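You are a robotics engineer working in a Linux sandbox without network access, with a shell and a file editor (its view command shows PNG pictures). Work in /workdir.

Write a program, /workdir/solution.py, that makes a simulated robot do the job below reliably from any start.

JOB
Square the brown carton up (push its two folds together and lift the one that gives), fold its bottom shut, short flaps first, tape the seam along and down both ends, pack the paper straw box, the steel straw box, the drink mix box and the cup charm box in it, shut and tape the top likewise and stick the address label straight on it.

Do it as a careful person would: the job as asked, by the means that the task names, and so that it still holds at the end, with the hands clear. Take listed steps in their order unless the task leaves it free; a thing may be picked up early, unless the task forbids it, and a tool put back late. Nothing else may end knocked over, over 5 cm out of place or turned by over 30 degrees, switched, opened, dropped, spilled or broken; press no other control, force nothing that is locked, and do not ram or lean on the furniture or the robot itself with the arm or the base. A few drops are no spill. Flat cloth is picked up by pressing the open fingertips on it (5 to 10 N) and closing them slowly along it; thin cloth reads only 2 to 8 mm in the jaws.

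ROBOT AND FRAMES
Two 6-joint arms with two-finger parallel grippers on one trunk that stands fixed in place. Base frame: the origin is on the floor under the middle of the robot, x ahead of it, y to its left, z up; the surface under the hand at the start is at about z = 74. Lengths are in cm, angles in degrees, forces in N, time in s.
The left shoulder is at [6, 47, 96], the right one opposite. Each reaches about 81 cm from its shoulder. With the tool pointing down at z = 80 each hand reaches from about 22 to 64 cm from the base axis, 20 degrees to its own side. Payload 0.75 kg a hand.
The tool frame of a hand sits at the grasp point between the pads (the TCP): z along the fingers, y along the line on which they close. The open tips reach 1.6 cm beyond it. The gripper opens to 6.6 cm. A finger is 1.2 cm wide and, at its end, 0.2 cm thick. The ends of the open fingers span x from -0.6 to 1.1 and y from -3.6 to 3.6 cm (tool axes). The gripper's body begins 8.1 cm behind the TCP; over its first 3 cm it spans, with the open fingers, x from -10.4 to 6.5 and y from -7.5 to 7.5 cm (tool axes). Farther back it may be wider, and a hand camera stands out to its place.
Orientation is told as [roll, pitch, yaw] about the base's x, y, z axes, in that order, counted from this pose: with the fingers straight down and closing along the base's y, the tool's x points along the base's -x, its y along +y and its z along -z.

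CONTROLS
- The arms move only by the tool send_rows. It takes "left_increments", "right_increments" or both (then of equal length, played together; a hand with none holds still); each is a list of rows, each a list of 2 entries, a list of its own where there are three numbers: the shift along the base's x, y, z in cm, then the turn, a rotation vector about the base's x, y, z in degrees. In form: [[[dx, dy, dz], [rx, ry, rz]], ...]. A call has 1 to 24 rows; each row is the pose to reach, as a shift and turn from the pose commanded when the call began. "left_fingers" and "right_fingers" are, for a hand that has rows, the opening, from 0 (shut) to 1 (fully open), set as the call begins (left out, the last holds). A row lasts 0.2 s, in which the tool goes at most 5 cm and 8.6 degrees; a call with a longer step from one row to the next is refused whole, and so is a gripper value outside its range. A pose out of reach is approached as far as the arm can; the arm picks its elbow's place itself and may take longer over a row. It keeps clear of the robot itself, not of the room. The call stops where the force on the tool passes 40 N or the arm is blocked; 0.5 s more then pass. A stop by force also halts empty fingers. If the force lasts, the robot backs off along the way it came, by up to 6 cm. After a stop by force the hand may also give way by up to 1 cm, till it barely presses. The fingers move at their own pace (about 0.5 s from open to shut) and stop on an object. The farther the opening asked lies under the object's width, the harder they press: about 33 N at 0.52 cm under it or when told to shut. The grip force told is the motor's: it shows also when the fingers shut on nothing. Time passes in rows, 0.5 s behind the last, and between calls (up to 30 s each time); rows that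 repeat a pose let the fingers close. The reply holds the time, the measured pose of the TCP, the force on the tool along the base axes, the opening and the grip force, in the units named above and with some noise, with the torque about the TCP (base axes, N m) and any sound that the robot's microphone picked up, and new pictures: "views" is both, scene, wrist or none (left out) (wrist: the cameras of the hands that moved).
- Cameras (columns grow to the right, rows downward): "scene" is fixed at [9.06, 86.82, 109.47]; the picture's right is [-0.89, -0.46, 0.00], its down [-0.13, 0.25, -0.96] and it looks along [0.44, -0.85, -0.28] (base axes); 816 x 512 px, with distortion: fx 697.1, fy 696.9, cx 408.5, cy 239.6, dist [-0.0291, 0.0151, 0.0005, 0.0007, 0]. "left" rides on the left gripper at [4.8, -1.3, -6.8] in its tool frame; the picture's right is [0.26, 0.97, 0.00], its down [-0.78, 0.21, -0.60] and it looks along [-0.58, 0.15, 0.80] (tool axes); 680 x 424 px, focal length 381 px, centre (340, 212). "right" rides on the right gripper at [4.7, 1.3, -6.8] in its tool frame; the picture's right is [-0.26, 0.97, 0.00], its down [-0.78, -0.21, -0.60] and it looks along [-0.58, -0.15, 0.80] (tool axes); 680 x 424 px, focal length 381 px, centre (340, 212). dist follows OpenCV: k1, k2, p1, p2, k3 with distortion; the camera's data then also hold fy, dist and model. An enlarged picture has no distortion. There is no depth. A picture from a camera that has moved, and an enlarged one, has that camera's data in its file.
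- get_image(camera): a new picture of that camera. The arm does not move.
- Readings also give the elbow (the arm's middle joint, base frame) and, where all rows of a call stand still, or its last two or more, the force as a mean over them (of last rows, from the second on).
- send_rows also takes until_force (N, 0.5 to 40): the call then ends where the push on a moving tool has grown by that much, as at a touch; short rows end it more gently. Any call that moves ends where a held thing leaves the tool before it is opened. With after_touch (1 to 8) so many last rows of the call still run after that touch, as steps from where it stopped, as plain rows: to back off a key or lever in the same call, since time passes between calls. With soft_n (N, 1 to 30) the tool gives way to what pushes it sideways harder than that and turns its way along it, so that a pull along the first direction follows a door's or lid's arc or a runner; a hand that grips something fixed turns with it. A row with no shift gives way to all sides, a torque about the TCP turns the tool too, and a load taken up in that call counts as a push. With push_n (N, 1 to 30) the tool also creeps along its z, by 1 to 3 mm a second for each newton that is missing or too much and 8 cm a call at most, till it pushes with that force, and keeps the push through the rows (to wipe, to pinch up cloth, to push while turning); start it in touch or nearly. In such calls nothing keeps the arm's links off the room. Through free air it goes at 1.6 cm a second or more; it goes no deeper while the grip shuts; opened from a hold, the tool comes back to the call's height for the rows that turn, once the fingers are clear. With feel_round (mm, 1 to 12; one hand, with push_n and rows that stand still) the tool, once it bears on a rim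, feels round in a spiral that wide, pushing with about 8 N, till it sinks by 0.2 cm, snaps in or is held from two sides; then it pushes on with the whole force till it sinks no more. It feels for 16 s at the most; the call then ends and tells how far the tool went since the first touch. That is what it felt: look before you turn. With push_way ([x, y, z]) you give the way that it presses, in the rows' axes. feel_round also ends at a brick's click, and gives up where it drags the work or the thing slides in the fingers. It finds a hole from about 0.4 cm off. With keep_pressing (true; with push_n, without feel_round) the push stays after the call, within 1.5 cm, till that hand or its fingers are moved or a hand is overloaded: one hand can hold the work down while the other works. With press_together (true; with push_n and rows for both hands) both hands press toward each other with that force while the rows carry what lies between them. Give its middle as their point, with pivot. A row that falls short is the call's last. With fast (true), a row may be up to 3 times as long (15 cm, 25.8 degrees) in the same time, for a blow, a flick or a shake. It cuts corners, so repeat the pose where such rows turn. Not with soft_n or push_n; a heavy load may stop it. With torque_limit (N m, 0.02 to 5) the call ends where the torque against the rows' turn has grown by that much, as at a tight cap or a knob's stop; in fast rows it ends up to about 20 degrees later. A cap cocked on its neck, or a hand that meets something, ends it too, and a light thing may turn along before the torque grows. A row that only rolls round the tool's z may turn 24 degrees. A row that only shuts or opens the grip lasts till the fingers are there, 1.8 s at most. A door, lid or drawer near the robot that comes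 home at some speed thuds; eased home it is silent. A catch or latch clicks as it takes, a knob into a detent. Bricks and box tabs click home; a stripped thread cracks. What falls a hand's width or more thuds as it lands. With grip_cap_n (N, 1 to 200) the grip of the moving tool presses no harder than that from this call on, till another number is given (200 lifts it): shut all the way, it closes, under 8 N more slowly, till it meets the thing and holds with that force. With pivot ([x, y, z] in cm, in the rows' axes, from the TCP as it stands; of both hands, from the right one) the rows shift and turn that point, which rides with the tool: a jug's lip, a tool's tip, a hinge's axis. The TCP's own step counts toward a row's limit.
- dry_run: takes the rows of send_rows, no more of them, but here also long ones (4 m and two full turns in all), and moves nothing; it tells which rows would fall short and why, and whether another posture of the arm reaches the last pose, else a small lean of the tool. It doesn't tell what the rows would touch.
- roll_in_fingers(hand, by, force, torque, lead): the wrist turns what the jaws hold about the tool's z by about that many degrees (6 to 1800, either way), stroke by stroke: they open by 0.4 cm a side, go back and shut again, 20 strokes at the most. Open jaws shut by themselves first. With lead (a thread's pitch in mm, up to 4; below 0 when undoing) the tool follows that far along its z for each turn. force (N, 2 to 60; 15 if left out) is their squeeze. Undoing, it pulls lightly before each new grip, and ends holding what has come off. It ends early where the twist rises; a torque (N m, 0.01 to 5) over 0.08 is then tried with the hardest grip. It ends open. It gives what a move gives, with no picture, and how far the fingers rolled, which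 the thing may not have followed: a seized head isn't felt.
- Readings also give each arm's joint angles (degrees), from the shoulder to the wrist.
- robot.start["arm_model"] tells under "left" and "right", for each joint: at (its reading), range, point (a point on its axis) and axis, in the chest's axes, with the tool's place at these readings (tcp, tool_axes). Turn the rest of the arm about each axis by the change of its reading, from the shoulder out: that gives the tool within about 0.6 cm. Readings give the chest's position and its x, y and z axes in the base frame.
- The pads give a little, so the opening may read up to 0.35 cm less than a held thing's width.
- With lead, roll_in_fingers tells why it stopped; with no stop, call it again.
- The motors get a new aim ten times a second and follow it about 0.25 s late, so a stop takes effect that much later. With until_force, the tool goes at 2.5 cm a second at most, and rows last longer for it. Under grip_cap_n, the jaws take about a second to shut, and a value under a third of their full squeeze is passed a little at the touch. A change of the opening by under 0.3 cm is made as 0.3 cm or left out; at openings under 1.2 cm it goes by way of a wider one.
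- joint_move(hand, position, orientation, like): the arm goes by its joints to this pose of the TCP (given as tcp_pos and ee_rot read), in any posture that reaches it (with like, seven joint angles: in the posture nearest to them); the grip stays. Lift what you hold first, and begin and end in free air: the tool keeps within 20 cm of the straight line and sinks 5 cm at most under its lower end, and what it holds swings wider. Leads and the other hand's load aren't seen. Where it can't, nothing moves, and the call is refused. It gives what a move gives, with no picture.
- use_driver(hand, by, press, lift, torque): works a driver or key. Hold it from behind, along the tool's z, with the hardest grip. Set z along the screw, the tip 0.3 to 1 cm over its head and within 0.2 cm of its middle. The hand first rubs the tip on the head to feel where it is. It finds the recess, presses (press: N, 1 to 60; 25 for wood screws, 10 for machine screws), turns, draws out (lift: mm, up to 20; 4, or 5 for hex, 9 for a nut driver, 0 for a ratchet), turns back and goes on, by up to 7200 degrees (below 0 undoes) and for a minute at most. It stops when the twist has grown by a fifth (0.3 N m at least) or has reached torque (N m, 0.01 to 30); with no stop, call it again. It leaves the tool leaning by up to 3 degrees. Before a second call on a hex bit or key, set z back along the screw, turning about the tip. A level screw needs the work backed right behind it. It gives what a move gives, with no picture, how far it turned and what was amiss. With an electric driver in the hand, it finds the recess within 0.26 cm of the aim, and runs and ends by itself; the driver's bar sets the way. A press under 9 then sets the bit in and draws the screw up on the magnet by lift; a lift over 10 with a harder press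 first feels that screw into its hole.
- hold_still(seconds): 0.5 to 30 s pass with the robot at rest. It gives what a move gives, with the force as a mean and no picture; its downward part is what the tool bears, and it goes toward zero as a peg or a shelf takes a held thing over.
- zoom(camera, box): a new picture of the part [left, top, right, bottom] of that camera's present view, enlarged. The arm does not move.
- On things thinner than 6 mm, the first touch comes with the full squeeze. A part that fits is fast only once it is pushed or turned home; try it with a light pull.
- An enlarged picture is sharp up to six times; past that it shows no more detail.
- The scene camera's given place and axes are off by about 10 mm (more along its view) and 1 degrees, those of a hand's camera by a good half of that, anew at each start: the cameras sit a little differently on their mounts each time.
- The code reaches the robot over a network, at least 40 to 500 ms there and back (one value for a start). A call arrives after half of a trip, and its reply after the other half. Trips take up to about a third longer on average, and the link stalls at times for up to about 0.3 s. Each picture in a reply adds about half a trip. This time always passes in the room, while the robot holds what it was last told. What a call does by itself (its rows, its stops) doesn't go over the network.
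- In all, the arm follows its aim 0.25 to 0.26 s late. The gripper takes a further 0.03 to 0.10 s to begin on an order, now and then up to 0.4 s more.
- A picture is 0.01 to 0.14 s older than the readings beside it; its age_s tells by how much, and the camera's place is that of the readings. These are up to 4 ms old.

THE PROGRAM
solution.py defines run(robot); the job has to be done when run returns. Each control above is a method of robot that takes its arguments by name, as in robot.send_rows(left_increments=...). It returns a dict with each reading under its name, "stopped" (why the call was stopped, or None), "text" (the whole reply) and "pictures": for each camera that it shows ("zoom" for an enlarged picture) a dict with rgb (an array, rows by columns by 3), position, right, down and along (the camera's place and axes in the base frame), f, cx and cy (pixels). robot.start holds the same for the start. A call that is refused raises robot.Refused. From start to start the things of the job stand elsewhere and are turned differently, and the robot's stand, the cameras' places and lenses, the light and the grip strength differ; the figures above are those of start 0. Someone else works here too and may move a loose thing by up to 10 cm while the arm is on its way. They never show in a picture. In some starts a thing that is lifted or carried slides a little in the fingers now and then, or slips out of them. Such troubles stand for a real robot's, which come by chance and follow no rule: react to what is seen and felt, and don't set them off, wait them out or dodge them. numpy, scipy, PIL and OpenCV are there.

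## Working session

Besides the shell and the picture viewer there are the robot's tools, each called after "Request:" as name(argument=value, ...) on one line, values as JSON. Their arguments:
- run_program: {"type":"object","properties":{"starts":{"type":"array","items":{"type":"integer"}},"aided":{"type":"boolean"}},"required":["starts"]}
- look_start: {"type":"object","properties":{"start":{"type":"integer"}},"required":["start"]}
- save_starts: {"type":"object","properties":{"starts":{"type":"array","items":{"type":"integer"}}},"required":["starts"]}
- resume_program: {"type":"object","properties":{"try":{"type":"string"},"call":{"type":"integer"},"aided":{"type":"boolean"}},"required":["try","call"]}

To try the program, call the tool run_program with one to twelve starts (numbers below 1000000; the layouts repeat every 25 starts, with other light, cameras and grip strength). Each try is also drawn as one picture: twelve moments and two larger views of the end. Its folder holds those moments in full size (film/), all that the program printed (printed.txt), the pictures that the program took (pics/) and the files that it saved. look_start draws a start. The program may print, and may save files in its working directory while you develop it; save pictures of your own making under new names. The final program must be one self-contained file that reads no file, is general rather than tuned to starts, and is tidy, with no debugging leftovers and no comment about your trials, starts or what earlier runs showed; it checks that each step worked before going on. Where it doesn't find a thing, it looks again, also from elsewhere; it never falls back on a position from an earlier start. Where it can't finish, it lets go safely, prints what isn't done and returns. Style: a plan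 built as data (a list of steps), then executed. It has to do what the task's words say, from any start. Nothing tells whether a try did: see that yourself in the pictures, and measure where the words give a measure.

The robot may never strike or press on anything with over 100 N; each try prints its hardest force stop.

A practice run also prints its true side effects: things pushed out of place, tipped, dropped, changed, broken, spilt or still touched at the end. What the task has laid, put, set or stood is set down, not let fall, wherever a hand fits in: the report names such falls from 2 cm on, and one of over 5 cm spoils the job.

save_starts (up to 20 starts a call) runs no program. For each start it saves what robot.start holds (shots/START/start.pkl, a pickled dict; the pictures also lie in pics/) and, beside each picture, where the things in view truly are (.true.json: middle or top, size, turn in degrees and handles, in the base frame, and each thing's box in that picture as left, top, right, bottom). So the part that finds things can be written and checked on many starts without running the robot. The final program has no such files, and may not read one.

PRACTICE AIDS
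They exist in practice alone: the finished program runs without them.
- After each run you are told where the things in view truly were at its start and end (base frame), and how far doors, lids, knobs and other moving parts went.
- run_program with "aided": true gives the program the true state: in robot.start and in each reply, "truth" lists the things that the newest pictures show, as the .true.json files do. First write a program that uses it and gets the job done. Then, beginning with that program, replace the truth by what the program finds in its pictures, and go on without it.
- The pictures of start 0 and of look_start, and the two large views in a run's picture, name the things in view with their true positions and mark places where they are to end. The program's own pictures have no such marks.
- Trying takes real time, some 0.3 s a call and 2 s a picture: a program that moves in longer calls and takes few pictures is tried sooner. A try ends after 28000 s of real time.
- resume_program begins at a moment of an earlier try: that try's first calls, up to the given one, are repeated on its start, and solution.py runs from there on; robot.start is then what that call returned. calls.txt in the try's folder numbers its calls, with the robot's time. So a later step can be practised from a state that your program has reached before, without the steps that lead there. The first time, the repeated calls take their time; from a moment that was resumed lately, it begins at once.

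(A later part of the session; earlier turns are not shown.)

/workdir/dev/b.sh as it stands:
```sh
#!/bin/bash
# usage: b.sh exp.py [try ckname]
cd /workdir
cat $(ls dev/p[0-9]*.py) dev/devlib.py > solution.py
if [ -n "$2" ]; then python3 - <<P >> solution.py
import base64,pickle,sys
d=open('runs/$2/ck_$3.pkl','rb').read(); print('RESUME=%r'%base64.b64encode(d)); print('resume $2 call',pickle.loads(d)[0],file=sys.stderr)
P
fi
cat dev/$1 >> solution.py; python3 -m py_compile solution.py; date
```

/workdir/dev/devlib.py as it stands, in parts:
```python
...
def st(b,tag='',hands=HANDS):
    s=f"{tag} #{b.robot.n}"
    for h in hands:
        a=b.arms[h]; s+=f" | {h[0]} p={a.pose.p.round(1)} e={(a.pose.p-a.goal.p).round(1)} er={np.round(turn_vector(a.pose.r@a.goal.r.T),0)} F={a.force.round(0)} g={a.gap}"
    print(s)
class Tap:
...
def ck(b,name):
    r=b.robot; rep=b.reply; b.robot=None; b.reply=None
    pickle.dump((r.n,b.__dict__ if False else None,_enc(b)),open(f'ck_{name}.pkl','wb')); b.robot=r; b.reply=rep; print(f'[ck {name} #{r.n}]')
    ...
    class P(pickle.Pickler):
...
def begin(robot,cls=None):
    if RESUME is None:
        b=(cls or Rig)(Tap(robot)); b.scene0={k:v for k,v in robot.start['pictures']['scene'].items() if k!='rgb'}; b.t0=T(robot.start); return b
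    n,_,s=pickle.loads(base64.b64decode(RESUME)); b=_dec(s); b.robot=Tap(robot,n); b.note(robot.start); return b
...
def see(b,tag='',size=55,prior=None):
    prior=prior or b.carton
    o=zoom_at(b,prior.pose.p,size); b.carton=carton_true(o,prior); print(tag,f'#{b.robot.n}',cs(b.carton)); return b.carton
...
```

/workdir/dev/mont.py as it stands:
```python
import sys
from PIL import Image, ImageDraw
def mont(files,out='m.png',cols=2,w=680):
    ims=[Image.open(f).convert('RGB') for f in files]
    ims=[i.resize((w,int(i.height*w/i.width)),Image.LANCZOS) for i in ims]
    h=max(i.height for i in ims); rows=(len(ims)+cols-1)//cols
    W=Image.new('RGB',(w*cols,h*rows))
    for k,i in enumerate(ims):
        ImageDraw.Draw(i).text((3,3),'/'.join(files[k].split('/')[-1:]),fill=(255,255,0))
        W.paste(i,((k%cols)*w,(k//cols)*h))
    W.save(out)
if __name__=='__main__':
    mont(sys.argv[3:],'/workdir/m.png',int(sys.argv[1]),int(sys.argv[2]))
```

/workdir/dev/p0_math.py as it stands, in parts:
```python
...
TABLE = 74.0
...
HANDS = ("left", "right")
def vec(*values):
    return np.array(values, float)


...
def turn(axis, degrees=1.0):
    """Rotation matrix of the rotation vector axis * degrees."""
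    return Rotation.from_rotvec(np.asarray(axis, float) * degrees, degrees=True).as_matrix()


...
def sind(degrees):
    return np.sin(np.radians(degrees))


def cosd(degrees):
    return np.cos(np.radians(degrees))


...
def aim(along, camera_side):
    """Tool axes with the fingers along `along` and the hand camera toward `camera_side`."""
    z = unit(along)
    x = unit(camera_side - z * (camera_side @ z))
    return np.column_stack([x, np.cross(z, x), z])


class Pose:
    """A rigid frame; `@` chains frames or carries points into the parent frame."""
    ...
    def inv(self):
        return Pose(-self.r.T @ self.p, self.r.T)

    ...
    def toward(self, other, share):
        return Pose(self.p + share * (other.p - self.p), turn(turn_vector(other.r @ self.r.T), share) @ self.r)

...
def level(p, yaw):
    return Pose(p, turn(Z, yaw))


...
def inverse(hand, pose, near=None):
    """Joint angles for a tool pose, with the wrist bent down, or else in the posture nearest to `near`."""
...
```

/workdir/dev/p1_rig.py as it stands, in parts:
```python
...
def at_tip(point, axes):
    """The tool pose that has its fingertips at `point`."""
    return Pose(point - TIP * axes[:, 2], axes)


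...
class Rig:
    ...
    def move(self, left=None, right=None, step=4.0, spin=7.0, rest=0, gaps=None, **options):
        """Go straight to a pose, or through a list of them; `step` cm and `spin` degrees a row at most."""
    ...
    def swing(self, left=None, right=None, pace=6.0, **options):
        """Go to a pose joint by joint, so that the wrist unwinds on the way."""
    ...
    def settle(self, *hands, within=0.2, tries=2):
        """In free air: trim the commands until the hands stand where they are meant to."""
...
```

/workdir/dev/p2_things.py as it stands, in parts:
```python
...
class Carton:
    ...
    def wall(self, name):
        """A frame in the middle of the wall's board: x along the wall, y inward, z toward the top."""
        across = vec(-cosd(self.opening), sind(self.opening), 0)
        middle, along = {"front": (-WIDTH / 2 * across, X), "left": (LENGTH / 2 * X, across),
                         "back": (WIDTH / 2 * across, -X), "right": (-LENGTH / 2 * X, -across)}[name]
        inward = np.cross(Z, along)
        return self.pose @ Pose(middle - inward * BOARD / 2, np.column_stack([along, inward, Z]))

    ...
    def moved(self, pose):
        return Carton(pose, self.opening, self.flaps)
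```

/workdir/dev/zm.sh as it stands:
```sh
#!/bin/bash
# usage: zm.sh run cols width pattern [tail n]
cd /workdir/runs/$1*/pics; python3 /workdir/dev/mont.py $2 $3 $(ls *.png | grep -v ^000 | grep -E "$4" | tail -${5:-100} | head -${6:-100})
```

Request:
run_program(starts=[0], aided=true)

```text
start 0: the program ran to its end; ended at 66 s after 37 calls; force stops 0; side effects: parcel front bottom is still touched; picture: runs/023_start0/film.png
truly, at the start (base frame, cm): brown carton middle [49.2, 4.8, 74.2], turned -95.0 degrees; paper straw box middle [52.5, 44.5, 76.0], turned -4.0 degrees; brown carton inside top [45.0, 5.1, 81.3], turned -95.0 degrees; steel straw box middle [52.0, 37.3, 75.6], turned -4.0 degrees; drink mix box middle [56.7, 29.6, 76.2], turned -4.0 degrees; cup charm box middle [46.3, 30.3, 75.9], turned -4.0 degrees; address label middle [59.3, -26.8, 81.5], turned -80.0 degrees; brown carton back bottom flap middle [39.7, -8.4, 75.1], turned to 0.0 degrees (shut 90.0, open 0.0); brown carton right bottom flap middle [39.8, -12.0, 74.4], turned to -0.0 degrees (shut 90.0, open 0.0); brown carton front bottom flap middle [40.8, 5.5, 74.2], turned to 0.0 degrees (shut 90.0, open 0.0); brown carton left bottom flap middle [41.5, 9.0, 74.8], turned to 0.0 degrees (shut 90.0, open 0.0); white goods tray middle [52.0, 37.2, 74.6], turned -94.0 degrees; brown carton back wall middle [48.0, -9.1, 75.1], turned to 178.0 degrees (shut 90.0, open 0.0); brown carton left wall middle [49.5, 8.3, 74.8], turned to 2.0 degrees (shut 90.0, open 0.0); brown carton back top flap middle [56.4, -9.9, 75.1], turned to 0.0 degrees (shut 90.0, open 0.0); brown carton front top flap middle [57.5, 4.1, 74.2], turned to 0.0 degrees (shut 90.0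, open 0.0)
truly, at the end (base frame, cm): brown carton middle [45.0, 0.5, 74.2], turned -92.0 degrees; paper straw box middle [52.5, 44.5, 76.0], turned -4.0 degrees; steel straw box middle [52.0, 37.3, 75.6], turned -4.0 degrees; drink mix box middle [56.7, 29.6, 76.2], turned -4.0 degrees; cup charm box middle [46.3, 30.3, 75.9], turned -4.0 degrees; brown carton front bottom flap middle [36.7, 0.7, 74.2], turned to -0.0 degrees (shut 90.0, open 0.0); brown carton right wall middle [44.7, -11.8, 81.2], turned to 77.0 degrees (shut 90.0, open 0.0); brown carton right bottom flap middle [36.7, -11.5, 81.1], turned to -0.0 degrees (shut 90.0, open 0.0); brown carton right top flap middle [52.6, -12.1, 81.1], turned to -1.4 degrees (shut 90.0, open 0.0); brown carton back wall middle [44.9, -2.7, 88.2], turned to 103.0 degrees (shut 90.0, open 0.0); brown carton left bottom flap middle [37.3, 9.8, 81.2], turned to 1.0 degrees (shut 90.0, open 0.0); brown carton back bottom flap middle [36.6, -2.4, 88.2], turned to 0.0 degrees (shut 90.0, open 0.0); brown carton back top flap middle [53.3, -2.9, 88.3], turned to -1.2 degrees (shut 90.0, open 0.0); brown carton left wall middle [45.3, 9.6, 81.2], turned to 77.0 degrees (shut 90.0, open 0.0); brown carton front top flap middle [53.4, 0.2, 74.2], turned to 0.0 degrees (shut 90.0, open 0.0); label feeder middle [61.9, -26.3, 77.7], turned -80.0 degrees
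truly, parts that move: brown carton back bottom flap turns from 90 (shut) to 0 (open) degrees: 0 at the start, 0 to 0 on the way, 0 at the end; brown carton right bottom flap turns from 90 (shut) to 0 (open) degrees: -0 at the start, -0 to -0 on the way, -0 at the end; brown carton front bottom flap turns from 90 (shut) to 0 (open) degrees: 0 at the start, -0.1 to 1.4 on the way, -0 at the end; brown carton left bottom flap turns from 90 (shut) to 0 (open) degrees: 0 at the start, 0 to 1.9 on the way, 1 at the end; brown carton back wall turns from 90 (shut) to 0 (open) degrees: 178 at the start, 48.3 to 178 on the way, 103 at the end; brown carton left wall turns from 90 (shut) to 0 (open) degrees: 2 at the start, 2 to 131.7 on the way, 77 at the end; brown carton back top flap turns from 90 (shut) to 0 (open) degrees: 0 at the start, -1.2 to 0 on the way, -1.2 at the end; brown carton front top flap turns from 90 (shut) to 0 (open) degrees: 0 at the start, 0 to 0.1 on the way, 0 at the end
.24 | r p=[ 44.3 -19.1  88. ] e=[ 1.3 -1.1  1.1] er=[ 1. -1. -2.] F=[ -6. -12.  10.] g=5.29
70 #12 p=[44.7 -4.7 81. ] ex=[0.01 1.   0.02] ez=[ 1.   -0.01  0.  ] open=67 bot(f,l,b,r)=[0, 0, 0, 0] top=[0, 0, 0, 0] err=0.1
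rest #15 p=[43.3 -6.7 77.9] ex=[-0.07  1.    0.  ] ez=[1.   0.07 0.01] open=29 bot(f,l,b,r)=[0, 0, 0, 0] top=[0, 0, 0, 1] err=0.1
[ck rest #15]
pin #19 | l p=[32.4 -0.8 76.2] e=[ 0.3 -1.1  1.7] er=[-2. -2. -0.] F=[-6.  7. 15.] g=3.0 | r p=[ 42.8 -28.6  80.4] e=[-0.2 -0.  -0. ] er=[ 0. -0. -0.] F=[0. 1. 3.] g=5.29
pin #20 p=[44.8 -5.7 77.9] ex=[ 0.03  1.   -0.  ] ez=[ 1.   -0.03 -0.  ] open=30 bot(f,l,b,r)=[0, 2, 0, 0] top=[0, 0, -1, 1] err=0.1
[ck pin #20]
90 #22 | l p=[32.7 -0.8 76.2] e=[ 0.6 -1.   1.7] er=[-2. -2. -0.] F=[-2.  4. 13.] g=3.0 | r p=[ 44.1 -13.2  87.4] e=[ 0.3 -0.3  0. ] er=[ 0. -0. -0.] F=[-8. -8.  1.] g=5.29
at 90 #23 p=[45.  -0.5 81.3] ex=[ 0.03  1.   -0.  ] ez=[ 1.   -0.03 -0.  ] open=82 bot(f,l,b,r)=[0, 2, 0, 0] top=[0, 0, -1, -2] err=0.1
back #25 p=[44.8 -5.1 78.6] ex=[0.03 1.   0.  ] ez=[ 1.   -0.03  0.  ] open=37 bot(f,l,b,r)=[0, 1, 0, 0] top=[0, 0, -1, -2] err=0.1
[ck o90 #25]
110 #26 | l p=[32.8 -0.8 76.2] e=[ 0.6 -1.1  1.7] er=[-2. -2. -0.] F=[-1.  2. 12.] g=3.0 | r p=[43.9 -9.  87.1] e=[ 0.4 -0.2  0.2] er=[ 0. -0. -0.] F=[-8. -8.  2.] g=5.29
at 110 #27 p=[45.1  1.9 81.2] ex=[ 0.03  1.   -0.  ] ez=[ 1.   -0.03  0.  ] open=102 bot(f,l,b,r)=[0, 1, 0, 0] top=[0, 0, -1, -2] err=0.1
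back #29 p=[44.9 -4.2 79.6] ex=[0.03 1.   0.  ] ez=[ 1.   -0.03 -0.  ] open=48 bot(f,l,b,r)=[0, 1, 0, 0] top=[0, 0, -1, -2] err=0.1
[ck o110 #29]
125 #30 | l p=[32.8 -0.8 76.2] e=[ 0.7 -1.1  1.7] er=[-2. -2. -0.] F=[-1.  1. 12.] g=3.0 | r p=[43.7 -6.  85.9] e=[ 0.4 -0.1  0.3] er=[ 0. -1. -1.] F=[-8. -9.  2.] g=5.29
at 125 #31 p=[45.1  3.6 80.6] ex=[ 0.03  1.   -0.  ] ez=[ 1.   -0.03 -0.  ] open=117 bot(f,l,b,r)=[0, 1, 0, 0] top=[0, 0, -1, -1] err=0.1
back #33 p=[44.9 -2.9 80.5] ex=[0.03 1.   0.  ] ez=[ 1.   -0.03  0.  ] open=61 bot(f,l,b,r)=[0, 1, 0, 0] top=[0, 0, -1, -1] err=0.1
[ck o125 #33]
140 #34 | l p=[32.9 -0.8 76.2] e=[ 0.7 -1.   1.7] er=[-2. -2. -0.] F=[-1.  1. 11.] g=3.0 | r p=[43.6 -3.4 84.2] e=[ 0.4 -0.   0.5] er=[ 1. -1. -1.] F=[-6. -7.  3.] g=5.31
at 140 #35 p=[45.2  5.1 79.6] ex=[0.03 1.   0.  ] ez=[ 1.   -0.03  0.  ] open=132 bot(f,l,b,r)=[0, 1, 0, 0] top=[0, 0, -1, -1] err=0.1
back #37 p=[45.  -1.1 81.2] ex=[ 0.03  1.   -0.  ] ez=[ 1.   -0.03  0.  ] open=77 bot(f,l,b,r)=[0, 1, 0, 0] top=[0, 0, -1, -1] err=0.1
[ck o140 #37]
```

```bash
cd /workdir && head -16 runs/023_start0/printed.txt | cut -c1-200
```

```text
p=[48.6 -2.2 74.6] ex=[ 0.08  1.   -0.  ] ez=[ 1.   -0.08  0.  ] open=2 bot(f,l,b,r)=[0, 0, 0, 0] top=[0, 0, 0, 0] err=0.1
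pre #2 | l p=[50.4 17.9 77.6] e=[-0.  -0.1 -0. ] er=[-0.  0. -0.] F=[-1. -1.  4.] g=5.29 | r p=[ 47.  -22.2  77.2] e=[ 0.2 -0.  -0.3] er=[-0. -0.  0.] F=[0. 1. 3.] g=5.29
settled #4 | l p=[50.3 17.9 77.5] e=[-0.1 -0.1 -0.1] er=[-0.  0. -0.] F=[-1.  0.  4.] g=5.29 | r p=[ 46.8 -22.2  77.5] e=[0. 0. 0.] er=[0. 0. 0.] F=[10.  2. -6.] g=5.29
down #5 | l p=[50.3 17.9 75.7] e=[-0.  -0.1  0.7] er=[-0.  0. -1.] F=[-12.   9.  16.] g=5.38 | r p=[ 46.7 -22.1  75.6] e=[-0.1  0.1  0.4] er=[ 0. -0.  0.] F=[-7. -5. 10.] g=5.26
squeeze #6 | l p=[52.2 16.2 75.8] e=[2.3 3.2 0.7] er=[ 1. -1.  2.] F=[-14.  20.  14.] g=5.35 | r p=[ 48.2 -20.   75.6] e=[ 1.  -2.3  0.4] er=[-1.  0. -1.] F=[-18. -20.  15.] g=5.14
lift #7 | l p=[52.3 16.1 75.8] e=[2.4 3.1 0.7] er=[ 1. -1.  2.] F=[-9. 16. 14.] g=5.34 | r p=[ 49.9 -18.7  83.9] e=[ 2.4 -4.3 -0.1] er=[-2. -0. -3.] F=[  0. -13.  -3.] g=5.28
45 #8 p=[49.3 -0.1 79. ] ex=[0.09 1.   0.  ] ez=[ 1.   -0.09 -0.  ] open=42 bot(f,l,b,r)=[0, 0, 0, 0] top=[0, 0, 0, 0] err=0.1
shift #9 | l p=[46.6 10.3 76. ] e=[3.6 3.2 0.4] er=[ 0. -2.  4.] F=[10. 11.  4.] g=5.26 | r p=[ 43.9 -22.7  85.3] e=[ 0.9 -1.2  0.6] er=[-0. -1. -1.] F=[ 8. -3.  3.] g=5.29
shift #10 p=[44.7 -6.4 79.6] ex=[0.02 1.   0.02] ez=[ 1.   -0.02  0.  ] open=47 bot(f,l,b,r)=[0, 0, 0, 0] top=[0, 0, 0, 0] err=0.1
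70 #11 | l p=[46.4 10.1 76. ] e=[3.4 3.  0.3] er=[ 0. -2.  4.] F=[ 8. 10.  3.] g=5.24 | r p=[ 44.3 -19.1  88. ] e=[ 1.3 -1.1  1.1] er=[ 1. -1. -2.] F=[ -6. -12.  10.] g=5.29
70 #12 p=[44.7 -4.7 81. ] ex=[0.01 1.   0.02] ez=[ 1.   -0.01  0.  ] open=67 bot(f,l,b,r)=[0, 0, 0, 0] top=[0, 0, 0, 0] err=0.1
rest #15 p=[43.3 -6.7 77.9] ex=[-0.07  1.    0.  ] ez=[1.   0.07 0.01] open=29 bot(f,l,b,r)=[0, 0, 0, 0] top=[0, 0, 0, 1] err=0.1
[ck rest #15]
pin #19 | l p=[32.4 -0.8 76.2] e=[ 0.3 -1.1  1.7] er=[-2. -2. -0.] F=[-6.  7. 15.] g=3.0 | r p=[ 42.8 -28.6  80.4] e=[-0.2 -0.  -0. ] er=[ 0. -0. -0.] F=[0. 1. 3.] g=5.29
pin #20 p=[44.8 -5.7 77.9] ex=[ 0.03  1.   -0.  ] ez=[ 1.   -0.03 -0.  ] open=30 bot(f,l,b,r)=[0, 2, 0, 0] top=[0, 0, -1, 1] err=0.1
[ck pin #20]
```

```bash
cd /workdir
cat >> dev/devlib.py <<'E'
def lean(toward,a,cam=None):
    return aim(-Z*cosd(a)+toward*sind(a),-toward if cam is None else cam)
def carry(b,goal,roll,gam=38,lift=5,sq=1.0,dz=0):
    c=b.carton; P=c.pose; ex=P.r[:,0]*np.sign(P.r[1,0]); hold={}
    for h,s in (('left',1),('right',-1)):
        off=turn(ex,-roll/2)@Z; n=s*ex
        axes=aim(-n*cosd(gam)-off*sind(gam),-off)
        hold[h]=lambda d,n=n,axes=axes: P.inv()@at_tip(P.p+n*(10.86+d)+dz*Z,axes)
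    at=lambda Q,d,up=0:{h:Q@hold[h](d)+up*Z for h in HANDS}
    for h in HANDS: print(h,inverse(h,at(P,0)[h]).round(),inverse(h,at(goal,0)[h]).round())
    b.swing(**at(P,5,12),gaps=dict(left=6,right=6)); b.move(**at(P,2.5),rest=1); b.settle(*HANDS)
    b.move(**at(P,-sq),step=1,rest=2); st(b,'held'); see(b,'held')
    top=max(P.p[2],goal.p[2])+lift
    way=[P+(top-P.p[2])*Z]; end=goal+(top-goal.p[2])*Z
    way+=[way[0].toward(end,k/12) for k in range(1,13)]
    b.move(**{h:[at(Q,-sq)[h] for Q in way] for h in HANDS},step=2,spin=8); st(b,'rolled'); see(b,'rolled',prior=c.moved(end))
    b.move(**at(goal-.3*Z,-sq),step=1,rest=1); st(b,'down'); see(b,'down')
    b.move(**at(goal,3),step=1.5); b.move(**at(goal,6,14)); return see(b,'free')
E
cat > dev/e8.py <<'E'
def run(robot):
    b=begin(robot); c=b.carton
    W=c.wall('front'); G=level([*W.p[:2],TABLE],W.yaw-90)
    def R(y,z,a=22): return at_tip(vec(0,y,z),lean(Y,a))
    def arc2(a): return G@R(-10.5-12*cosd(a)-.9*sind(a),12*sind(a)-.9*cosd(a),35)
    top=152
    b.move(right=[arc2(a) for a in range(82,top+1,5)],step=1.5,rest=2); st(b,top); see(b,f'at {top}')
    b.move(right=[arc2(a) for a in range(top,79,-12)],step=2,rest=2); see(b,'back')
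    p=b.left.goal; b.move(left=[p+2*Z,p+3*Z-4*X,p+20*Z-4*X+10*Y],right=b.right.goal+8*Z-5*Y,step=3); c=see(b,'free')
    ck(b,'square')
    goal=Pose([40,-5,TABLE+11.8],np.column_stack([Y,X,-Z]))
    carry(b,goal,90,lift=3)
    ck(b,'stand')
E
dev/b.sh e8.py 023_start0 o140
```

```text
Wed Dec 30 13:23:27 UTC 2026resume 023_start0 call 37
```

Request:
resume_program(try="023_start0", call=37, aided=true)

```text
start 0: the program ran to its end; ended at 113 s after 23 calls; force stops 0; side effects: none; picture: runs/024_start0/film.png
truly, at the start (base frame, cm): brown carton middle [49.2, 4.8, 74.2], turned -95.0 degrees; paper straw box middle [52.5, 44.5, 76.0], turned -4.0 degrees; brown carton inside top [45.0, 5.1, 81.3], turned -95.0 degrees; steel straw box middle [52.0, 37.3, 75.6], turned -4.0 degrees; drink mix box middle [56.7, 29.6, 76.2], turned -4.0 degrees; cup charm box middle [46.3, 30.3, 75.9], turned -4.0 degrees; address label middle [59.3, -26.8, 81.5], turned -80.0 degrees; brown carton back bottom flap middle [39.7, -8.4, 75.1], turned to 0.0 degrees (shut 90.0, open 0.0); brown carton right bottom flap middle [39.8, -12.0, 74.4], turned to -0.0 degrees (shut 90.0, open 0.0); brown carton front bottom flap middle [40.8, 5.5, 74.2], turned to 0.0 degrees (shut 90.0, open 0.0); brown carton left bottom flap middle [41.5, 9.0, 74.8], turned to 0.0 degrees (shut 90.0, open 0.0); white goods tray middle [52.0, 37.2, 74.6], turned -94.0 degrees; brown carton back wall middle [48.0, -9.1, 75.1], turned to 178.0 degrees (shut 90.0, open 0.0); brown carton left wall middle [49.5, 8.3, 74.8], turned to 2.0 degrees (shut 90.0, open 0.0); brown carton back top flap middle [56.4, -9.9, 75.1], turned to 0.0 degrees (shut 90.0, open 0.0);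 brown carton front top flap middle [57.5, 4.1, 74.2], turned to 0.0 degrees (shut 90.0, open 0.0)
truly, at the end (base frame, cm): brown carton middle [46.4, 4.7, 74.2], turned -80.0 degrees; paper straw box middle [52.5, 44.5, 76.0], turned -4.0 degrees; steel straw box middle [52.0, 37.3, 75.6], turned -4.0 degrees; drink mix box middle [56.7, 29.6, 76.2], turned -4.0 degrees; cup charm box middle [46.3, 30.3, 75.9], turned -4.0 degrees; brown carton left wall middle [44.9, 13.3, 81.1], turned to 73.8 degrees (shut 90.0, open 0.0); brown carton right wall middle [48.7, -7.7, 81.0], turned to 73.8 degrees (shut 90.0, open 0.0); brown carton right bottom flap middle [40.8, -9.1, 81.0], turned to -0.0 degrees (shut 90.0, open 0.0); brown carton left top flap middle [52.7, 14.7, 81.1], turned to 0.0 degrees (shut 90.0, open 0.0); brown carton left bottom flap middle [37.0, 11.8, 81.1], turned to 1.0 degrees (shut 90.0, open 0.0); brown carton back wall middle [47.1, 0.9, 88.0], turned to 106.2 degrees (shut 90.0, open 0.0); brown carton back bottom flap middle [38.9, -0.6, 88.0], turned to 0.0 degrees (shut 90.0, open 0.0); brown carton back top flap middle [55.4, 2.4, 88.1], turned to -1.1 degrees (shut 90.0, open 0.0); brown carton front top flap middle [54.7, 6.2, 74.2], turned to 0.0 degrees (shut 90.0, open 0.0); brown carton front bottom flap middle [38.2, 3.2, 74.2], turned to -0.0 degrees (shut 90.0, open 0.0); white goods tray middle [52.0, 37.2, 74.6], turned -94.0 degrees
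truly, parts that move: brown carton back bottom flap turns from 90 (shut) to 0 (open) degrees: 0 at the start, 0 to 0 on the way, 0 at the end; brown carton right bottom flap turns from 90 (shut) to 0 (open) degrees: -0 at the start, -0 to -0 on the way, -0 at the end; brown carton front bottom flap turns from 90 (shut) to 0 (open) degrees: 0 at the start, -0.1 to 1.4 on the way, -0 at the end; brown carton left bottom flap turns from 90 (shut) to 0 (open) degrees: 0 at the start, 0 to 1.9 on the way, 1 at the end; brown carton back wall turns from 90 (shut) to 0 (open) degrees: 178 at the start, 45 to 178 on the way, 106.2 at the end; brown carton left wall turns from 90 (shut) to 0 (open) degrees: 2 at the start, 2 to 135 on the way, 73.8 at the end; brown carton back top flap turns from 90 (shut) to 0 (open) degrees: 0 at the start, -1.2 to 0 on the way, -1.1 at the end; brown carton front top flap turns from 90 (shut) to 0 (open) degrees: 0 at the start, 0 to 0.1 on the way, 0 at the end
 r p=[46.2 -0.8 84. ] e=[1.2 0.  2.3] er=[ 2. -1. -1.] F=[ -8. -13.  15.] g=5.33
at 152 #39 p=[45.6  7.3 79.3] ex=[-0.05  1.   -0.  ] ez=[1.   0.05 0.  ] open=135 bot(f,l,b,r)=[0, 1, 0, 0] top=[0, 0, -1, -1] err=0.1
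back #41 p=[45.9  1.9 81.4] ex=[-0.05  1.    0.  ] ez=[1.   0.05 0.  ] open=86 bot(f,l,b,r)=[0, 1, 0, 0] top=[0, 0, -1, -1] err=0.1
free #43 p=[45.9  1.9 81.3] ex=[-0.05  1.    0.  ] ez=[ 1.    0.05 -0.  ] open=86 bot(f,l,b,r)=[0, 1, 0, 0] top=[0, 0, -1, -1] err=0.1
[ck square #43]
left [ 31.  33. 122. 143.  43. 145.] [ 29.  45.  81.  69.  75. -72.]
right [ 33.  37. 113. 134.  40. 152.] [ 18.  39.  93.  64.  80. -81.]
held #51 | l p=[45.2 13.7 82.1] e=[0.6 0.7 0. ] er=[-0.  0.  1.] F=[-6.  8.  5.] g=6.0 | r p=[46.3 -9.9 81.8] e=[ 0.5 -0.7 -0.2] er=[-1. -0. -1.] F=[-6. -8.  4.] g=6.0
held #52 p=[46.1  1.5 81.3] ex=[-0.08  1.   -0.  ] ez=[1.   0.08 0.  ] open=84 bot(f,l,b,r)=[0, 1, 0, 0] top=[0, 0, -1, -1] err=0.1
   >> #53 right hand out of reach, approached as far as the arm can: row 5 (row 5: joint 6 at its end (1 is at the shoulder); short by 0.3 cm and 3.0 degrees)
   >> #54 left hand out of reach, approached as far as the arm can: row 1 (row 1: joint 6 at its end (1 is at the shoulder); short by 0.3 cm and 4.0 degrees)
   >> #54 right hand out of reach, approached as far as the arm can: row 1 (row 1: joint 6 at its end (1 is at the shoulder); short by 0.3 cm and 4.0 degrees)
rolled #54 | l p=[44.9 13.  89.8] e=[4.2 6.9 0.4] er=[  3. -83.   3.] F=[ 0.  2. -7.] g=6.0 | r p=[ 45.8 -10.2  89.3] e=[ 5.1  5.9 -0.2] er=[  1. -86.   1.] F=[ 3. -1. -5.] g=6.0
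rolled #55 p=[46.   2.  82.7] ex=[-0.08  0.99 -0.14] ez=[1.   0.08 0.  ] open=74 bot(f,l,b,r)=[0, 1, 0, 0] top=[0, 0, -1, -1] err=0.1
down #56 | l p=[45.2 12.7 87.8] e=[4.5 6.6 1.6] er=[  2. -84.   4.] F=[-0.  2.  5.] g=6.0 | r p=[ 46.  -10.   87.3] e=[5.4 6.1 1.1] er=[  2. -87.   1.] F=[ 1. -2.  4.] g=6.0
down #57 p=[46.5  1.8 83.1] ex=[-0.12  0.98 -0.18] ez=[ 0.99  0.12 -0.  ] open=67 bot(f,l,b,r)=[0, 1, 0, 0] top=[0, 0, -1, -1] err=0.1
   >> #59 left hand out of reach, approached as far as the arm can: row 2 (row 2: joint 6 at its end (1 is at the shoulder); short by 3.7 cm and 0.0 degrees)
   >> #59 right hand out of reach, approached as far as the arm can: row 2 (row 2: joint 6 at its end (1 is at the shoulder); short by 3.7 cm and 1.0 degrees)
free #60 p=[46.8  2.8 81.1] ex=[-0.18  0.98 -0.  ] ez=[0.98 0.18 0.  ] open=74 bot(f,l,b,r)=[0, 1, 0, 0] top=[0, 0, -1, -1] err=0.1
[ck stand #60]
```

```bash
cd /workdir && dev/zm.sh 024 3 450 'zoom' 6
```

```text
(no output)
```

View /workdir/m.png

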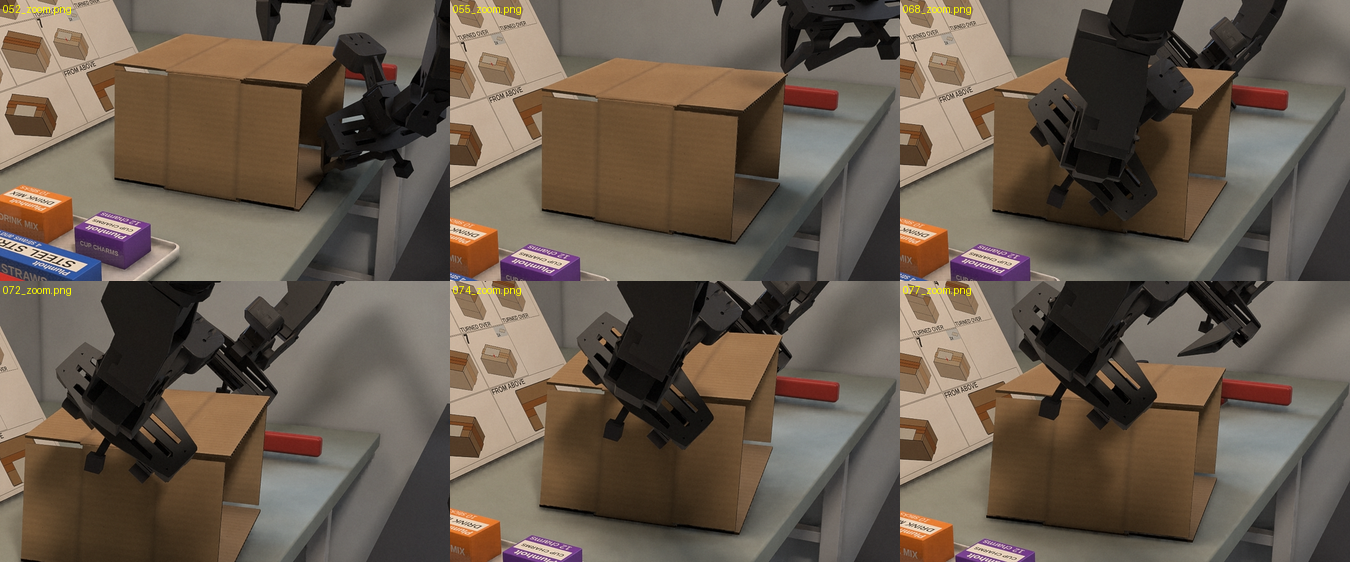

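```bash
cd /workdir
sed -i 's/axes=aim(-n\*cosd(gam)-off\*sind(gam),-off)/axes=aim(-n*cosd(gam)-off*sind(gam),off)/; s/def carry(b,goal,roll,gam=38/def carry(b,goal,roll,gam=34/' dev/devlib.py
cat > dev/e8.py <<'E'
def run(robot):
    b=begin(robot); c=b.carton
    goal=Pose([40,-5,TABLE+11.8],np.column_stack([Y,X,-Z]))
    carry(b,goal,90,lift=3)
    ck(b,'stand')
E
dev/b.sh e8.py 024_start0 square
```

```text
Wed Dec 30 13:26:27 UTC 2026resume 024_start0 call 43
```

Request:
resume_program(try="024_start0", call=43, aided=true)

```text
start 0: the program ran to its end; ended at 103 s after 14 calls; force stops 0; side effects: none; picture: runs/025_start0/film.png
truly, at the start (base frame, cm): brown carton middle [49.2, 4.8, 74.2], turned -95.0 degrees; paper straw box middle [52.5, 44.5, 76.0], turned -4.0 degrees; brown carton inside top [45.0, 5.1, 81.3], turned -95.0 degrees; steel straw box middle [52.0, 37.3, 75.6], turned -4.0 degrees; drink mix box middle [56.7, 29.6, 76.2], turned -4.0 degrees; cup charm box middle [46.3, 30.3, 75.9], turned -4.0 degrees; address label middle [59.3, -26.8, 81.5], turned -80.0 degrees; brown carton back bottom flap middle [39.7, -8.4, 75.1], turned to 0.0 degrees (shut 90.0, open 0.0); brown carton right bottom flap middle [39.8, -12.0, 74.4], turned to -0.0 degrees (shut 90.0, open 0.0); brown carton front bottom flap middle [40.8, 5.5, 74.2], turned to 0.0 degrees (shut 90.0, open 0.0); brown carton left bottom flap middle [41.5, 9.0, 74.8], turned to 0.0 degrees (shut 90.0, open 0.0); white goods tray middle [52.0, 37.2, 74.6], turned -94.0 degrees; brown carton back wall middle [48.0, -9.1, 75.1], turned to 178.0 degrees (shut 90.0, open 0.0); brown carton left wall middle [49.5, 8.3, 74.8], turned to 2.0 degrees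 (shut 90.0, open 0.0); brown carton back top flap middle [56.4, -9.9, 75.1], turned to 0.0 degrees (shut 90.0, open 0.0); brown carton front top flap middle [57.5, 4.1, 74.2], turned to 0.0 degrees (shut 90.0, open 0.0)
truly, at the end (base frame, cm): brown carton middle [43.1, 11.1, 74.2], turned -89.0 degrees; paper straw box middle [52.5, 44.5, 76.0], turned -4.0 degrees; steel straw box middle [52.0, 37.3, 75.6], turned -4.0 degrees; drink mix box middle [56.7, 29.6, 76.2], turned -4.0 degrees; cup charm box middle [46.3, 30.3, 75.9], turned -4.0 degrees; address label middle [59.3, -26.8, 81.5], turned -80.0 degrees; brown carton back wall middle [43.2, 3.4, 86.2], turned to 123.4 degrees (shut 90.0, open 0.0); brown carton back bottom flap middle [34.8, 3.3, 86.2], turned to 0.1 degrees (shut 90.0, open 0.0); brown carton back top flap middle [51.6, 3.6, 86.3], turned to -1.0 degrees (shut 90.0, open 0.0); brown carton left wall middle [42.9, 17.9, 80.3], turned to 56.6 degrees (shut 90.0, open 0.0); brown carton left bottom flap middle [35.0, 17.7, 80.3], turned to 1.0 degrees (shut 90.0, open 0.0); brown carton left top flap middle [50.9, 18.1, 80.3], turned to 0.0 degrees (shut 90.0, open 0.0); brown carton right wall middle [43.4, -3.4, 80.1], turned to 56.6 degrees (shut 90.0, open 0.0); brown carton right bottom flap middle [35.4, -3.5, 80.1], turned to -0.0 degrees (shut 90.0, open 0.0); brown carton front bottom flap middle [34.7, 11.0, 74.2], turned to 0.0 degrees (shut 90.0, open 0.0); brown carton right top flap middle [51.3, -3.3, 80.1], turned to -1.3 degrees (shut 90.0, open 0.0)
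truly, parts that move: brown carton back bottom flap turns from 90 (shut) to 0 (open) degrees: 0 at the start, 0 to 0.1 on the way, 0.1 at the end; brown carton right bottom flap turns from 90 (shut) to 0 (open) degrees: -0 at the start, -0 to -0 on the way, -0 at the end; brown carton front bottom flap turns from 90 (shut) to 0 (open) degrees: 0 at the start, 0 to 0 on the way, 0 at the end; brown carton left bottom flap turns from 90 (shut) to 0 (open) degrees: 0 at the start, 0 to 1 on the way, 1 at the end; brown carton back wall turns from 90 (shut) to 0 (open) degrees: 178 at the start, 45 to 178 on the way, 123.4 at the end; brown carton left wall turns from 90 (shut) to 0 (open) degrees: 2 at the start, 2 to 135 on the way, 56.6 at the end; brown carton back top flap turns from 90 (shut) to 0 (open) degrees: 0 at the start, -1.2 to 0 on the way, -1 at the end; brown carton front top flap turns from 90 (shut) to 0 (open) degrees: 0 at the start, 0 to 0 on the way, 0 at the end
left [ 29.  35. 121. 138.  47. -33.] [ 29.  44.  85.  73.  73. 104.]
right [ 31.  38. 112. 129.  45. -25.] [17. 39. 96. 68. 79. 96.]
held #48 | l p=[45.2 13.5 82. ] e=[0.5 0.4 0. ] er=[-0.  0.  1.] F=[-6.  8.  5.] g=6.0 | r p=[46.2 -9.9 81.7] e=[ 0.4 -0.6 -0.2] er=[-0.  0. -1.] F=[-6. -8.  4.] g=6.0
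held #49 p=[46.8  1.1 83.6] ex=[-0.14  0.96 -0.23] ez=[0.99 0.14 0.  ] open=66 bot(f,l,b,r)=[0, 1, 0, 0] top=[0, 0, -1, -1] err=0.1
rolled #51 | l p=[41.   6.2 89.9] e=[ 0.4 -0.   0.5] er=[-0. -1.  0.] F=[-8.  5.  4.] g=6.0 | r p=[ 40.7 -16.2  89.5] e=[0.  0.  0.1] er=[-0. -1.  0.] F=[-9. -3.  2.] g=6.0
rolled #52 p=[43.6  0.1 80.3] ex=[-0.03  1.   -0.  ] ez=[ 1.    0.03 -0.  ] open=59 bot(f,l,b,r)=[0, 1, 0, 0] top=[0, 0, -1, -1] err=0.1
down #53 | l p=[40.8  5.9 86.6] e=[ 0.1 -0.3  0.5] er=[-1. -1. -0.] F=[-7.  3.  5.] g=5.98 | r p=[ 40.7 -16.2  86.2] e=[0.1 0.  0.1] er=[ 0. -1.  0.] F=[-7. -2.  3.] g=6.0
down #54 p=[43.3  1.6 78.7] ex=[-0.02  1.    0.  ] ez=[ 1.    0.02 -0.  ] open=38 bot(f,l,b,r)=[0, 1, 0, 0] top=[0, 0, -1, -1] err=0.1
free #57 p=[43.1  7.3 80.2] ex=[-0.02  1.    0.  ] ez=[1.   0.02 0.  ] open=57 bot(f,l,b,r)=[0, 1, 0, 0] top=[0, 0, -1, -1] err=0.1
[ck stand #57]
```

```bash
cd /workdir && dev/zm.sh 025 4 400 'zoom' 4
```

```text
(no output)
```

View /workdir/m.png

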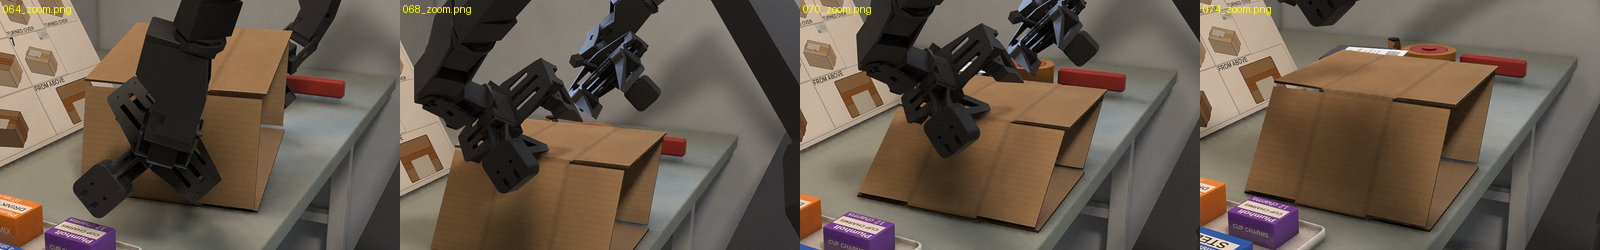

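```bash
cd /workdir && cat > dev/e8.py <<'E'
def run(robot):
    b=begin(robot); c=b.carton; roll=90; gam=34
    P=c.pose; ex=P.r[:,0]; hold={}
    for h,s in (('left',1),('right',-1)):
        off=turn(ex,-roll/2)@Z; n=s*ex
        axes=aim(-n*cosd(gam)-off*sind(gam),off)
        hold[h]=lambda d,n=n,axes=axes: P.inv()@at_tip(P.p+n*(10.86+d),axes)
    at=lambda Q,d,up=0:{h:Q@hold[h](d)+up*Z for h in HANDS}
    b.swing(**at(P,5,12),gaps=dict(left=6,right=6)); see(b,'above'); b.move(**at(P,2.5),rest=1); b.settle(*HANDS); see(b,'near')
    for d in (1.5,1,.5,0,-.5,-1):
        b.move(**at(P,d),step=1,rest=1,views='wrist' if d in(1,0) else 'none'); st(b,d); see(b,d,40)
E
dev/b.sh e8.py 024_start0 square
```

```text
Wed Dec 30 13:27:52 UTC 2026resume 024_start0 call 43
```

Request:
resume_program(try="024_start0", call=43, aided=true)

```text
start 0: the program ran to its end; ended at 97 s after 17 calls; force stops 0; side effects: parcel right is still touched; parcel left is still touched; picture: runs/026_start0/film.png
truly, at the start (base frame, cm): brown carton middle [49.2, 4.8, 74.2], turned -95.0 degrees; paper straw box middle [52.5, 44.5, 76.0], turned -4.0 degrees; brown carton inside top [45.0, 5.1, 81.3], turned -95.0 degrees; steel straw box middle [52.0, 37.3, 75.6], turned -4.0 degrees; drink mix box middle [56.7, 29.6, 76.2], turned -4.0 degrees; cup charm box middle [46.3, 30.3, 75.9], turned -4.0 degrees; address label middle [59.3, -26.8, 81.5], turned -80.0 degrees; brown carton back bottom flap middle [39.7, -8.4, 75.1], turned to 0.0 degrees (shut 90.0, open 0.0); brown carton right bottom flap middle [39.8, -12.0, 74.4], turned to -0.0 degrees (shut 90.0, open 0.0); brown carton front bottom flap middle [40.8, 5.5, 74.2], turned to 0.0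 degrees (shut 90.0, open 0.0); brown carton left bottom flap middle [41.5, 9.0, 74.8], turned to 0.0 degrees (shut 90.0, open 0.0); white goods tray middle [52.0, 37.2, 74.6], turned -94.0 degrees; brown carton back wall middle [48.0, -9.1, 75.1], turned to 178.0 degrees (shut 90.0, open 0.0); brown carton left wall middle [49.5, 8.3, 74.8], turned to 2.0 degrees (shut 90.0, open 0.0); brown carton back top flap middle [56.4, -9.9, 75.1], turned to 0.0 degrees (shut 90.0, open 0.0); brown carton front top flap middle [57.5, 4.1, 74.2], turned to 0.0 degrees (shut 90.0, open 0.0)
truly, at the end (base frame, cm): brown carton middle [46.7, 2.5, 76.9], turned -82.0 degrees; paper straw box middle [52.5, 44.5, 76.0], turned -4.0 degrees; steel straw box middle [52.0, 37.3, 75.6], turned -4.0 degrees; drink mix box middle [56.7, 29.6, 76.2], turned -4.0 degrees; cup charm box middle [46.3, 30.3, 75.9], turned -4.0 degrees; brown carton left wall middle [45.4, 11.3, 81.2], turned to 62.7 degrees (shut 90.0, open 0.0); brown carton right wall middle [48.4, -9.1, 86.6], turned to 62.7 degrees (shut 90.0, open 0.0); brown carton right bottom flap middle [40.5, -10.3, 86.6], turned to -0.0 degrees (shut 90.0, open 0.0); brown carton left bottom flap middle [37.5, 10.1, 81.2], turned to 1.0 degrees (shut 90.0, open 0.0); brown carton left top flap middle [53.3, 12.5, 81.2], turned to 0.0 degrees (shut 90.0, open 0.0); brown carton right top flap middle [56.3, -8.1, 86.6], turned to -1.3 degrees (shut 90.0, open 0.0); brown carton back wall middle [47.1, -0.3, 90.9], turned to 117.3 degrees (shut 90.0, open 0.0); brown carton front bottom flap middle [38.4, 1.3, 76.9], turned to -0.0 degrees (shut 90.0, open 0.0); brown carton back bottom flap middle [38.8, -1.6, 90.9], turned to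 0.0 degrees (shut 90.0, open 0.0); brown carton back top flap middle [55.4, 0.9, 91.0], turned to -1.1 degrees (shut 90.0, open 0.0); white goods tray middle [52.0, 37.2, 74.6], turned -94.0 degrees
truly, parts that move: brown carton back bottom flap turns from 90 (shut) to 0 (open) degrees: 0 at the start, 0 to 0 on the way, 0 at the end; brown carton right bottom flap turns from 90 (shut) to 0 (open) degrees: -0 at the start, -0 to -0 on the way, -0 at the end; brown carton front bottom flap turns from 90 (shut) to 0 (open) degrees: 0 at the start, 0 to 0 on the way, -0 at the end; brown carton left bottom flap turns from 90 (shut) to 0 (open) degrees: 0 at the start, 0 to 1 on the way, 1 at the end; brown carton back wall turns from 90 (shut) to 0 (open) degrees: 178 at the start, 93.8 to 178 on the way, 117.3 at the end; brown carton left wall turns from 90 (shut) to 0 (open) degrees: 2 at the start, 2 to 86.2 on the way, 62.7 at the end; brown carton back top flap turns from 90 (shut) to 0 (open) degrees: 0 at the start, -1.1 to 0 on the way, -1.1 at the end; brown carton front top flap turns from 90 (shut) to 0 (open) degrees: 0 at the start, 0 to 0 on the way, 0 at the end
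above #46 p=[45.9  1.9 81.4] ex=[-0.05  1.    0.  ] ez=[ 1.    0.05 -0.  ] open=86 bot(f,l,b,r)=[0, 1, 0, 0] top=[0, 0, -1, -1] err=0.1
near #48 p=[45.9  1.9 81.4] ex=[-0.05  1.    0.  ] ez=[ 1.    0.05 -0.  ] open=86 bot(f,l,b,r)=[0, 1, 0, 0] top=[0, 0, -1, -1] err=0.1
1.5 #49 | l p=[44.7 15.5 82.1] e=[ 0.1 -0.   0.1] er=[-0. -0.  0.] F=[-5.  4.  4.] g=6.0 | r p=[ 45.8 -11.6  82. ] e=[-0.1  0.2  0. ] er=[ 0. -0. -1.] F=[-6. -3.  4.] g=6.0
1.5 #50 p=[45.9  1.9 81.4] ex=[-0.05  1.    0.  ] ez=[ 1.    0.05 -0.  ] open=86 bot(f,l,b,r)=[0, 1, 0, 0] top=[0, 0, -1, -1] err=0.1
1 #51 | l p=[44.7 15.  82. ] e=[ 0.1 -0.   0. ] er=[-0. -0.  0.] F=[-5.  4.  5.] g=6.0 | r p=[ 45.9 -11.1  82.1] e=[-0.1  0.2  0.1] er=[ 0. -1. -0.] F=[-6. -5.  6.] g=6.0
1 #52 p=[45.9  1.9 81.4] ex=[-0.05  1.    0.  ] ez=[1.   0.05 0.  ] open=86 bot(f,l,b,r)=[0, 1, 0, 0] top=[0, 0, -1, -1] err=0.1
0.5 #53 | l p=[44.8 14.5 82.1] e=[ 0.1 -0.   0.1] er=[-0.  0.  0.] F=[-5.  4.  5.] g=6.0 | r p=[ 45.8 -10.6  82.1] e=[-0.1  0.2  0.2] er=[ 0. -1. -0.] F=[-7. -4.  4.] g=6.0
0.5 #54 p=[45.9  1.8 81.4] ex=[-0.05  1.    0.  ] ez=[1.   0.05 0.  ] open=86 bot(f,l,b,r)=[0, 1, 0, 0] top=[0, 0, -1, -1] err=0.1
0 #55 | l p=[45.  14.3 82.1] e=[0.3 0.2 0.1] er=[-0.  0.  1.] F=[-5.  5.  5.] g=6.0 | r p=[ 46.1 -10.3  82.1] e=[ 0.2 -0.   0.1] er=[ 0. -0. -1.] F=[-6. -6.  6.] g=6.0
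0 #56 p=[45.9  1.6 81.3] ex=[-0.06  1.   -0.  ] ez=[ 1.    0.06 -0.  ] open=84 bot(f,l,b,r)=[0, 1, 0, 0] top=[0, 0, -1, -1] err=0.1
-0.5 #57 | l p=[45.3 14.2 82. ] e=[ 0.6  0.6 -0. ] er=[0. 0. 1.] F=[-6.  8.  5.] g=6.0 | r p=[ 46.4 -10.4  81.8] e=[ 0.6 -0.6 -0.1] er=[-0. -0. -2.] F=[-5. -7.  5.] g=6.0
-0.5 #58 p=[46.3  1.5 81.3] ex=[-0.09  1.   -0.  ] ez=[ 1.    0.09 -0.  ] open=84 bot(f,l,b,r)=[0, 1, 0, 0] top=[0, 0, -1, -1] err=0.1
-1 #59 | l p=[45.1 13.3 82.1] e=[0.4 0.3 0.1] er=[-0.  0.  1.] F=[-5.  6.  5.] g=6.0 | r p=[46.1 -9.5 81.9] e=[ 0.2 -0.2 -0. ] er=[ 0. -0. -1.] F=[-6. -6.  4.] g=6.0
-1 #60 p=[46.9  1.1 83.9] ex=[-0.14  0.96 -0.26] ez=[0.99 0.15 0.  ] open=63 bot(f,l,b,r)=[0, 1, 0, 0] top=[0, 0, -1, -1] err=0.1
```

```bash
cd /workdir && dev/zm.sh 026 4 400 'zoom|left|right' 12
```

```text
(no output)
```

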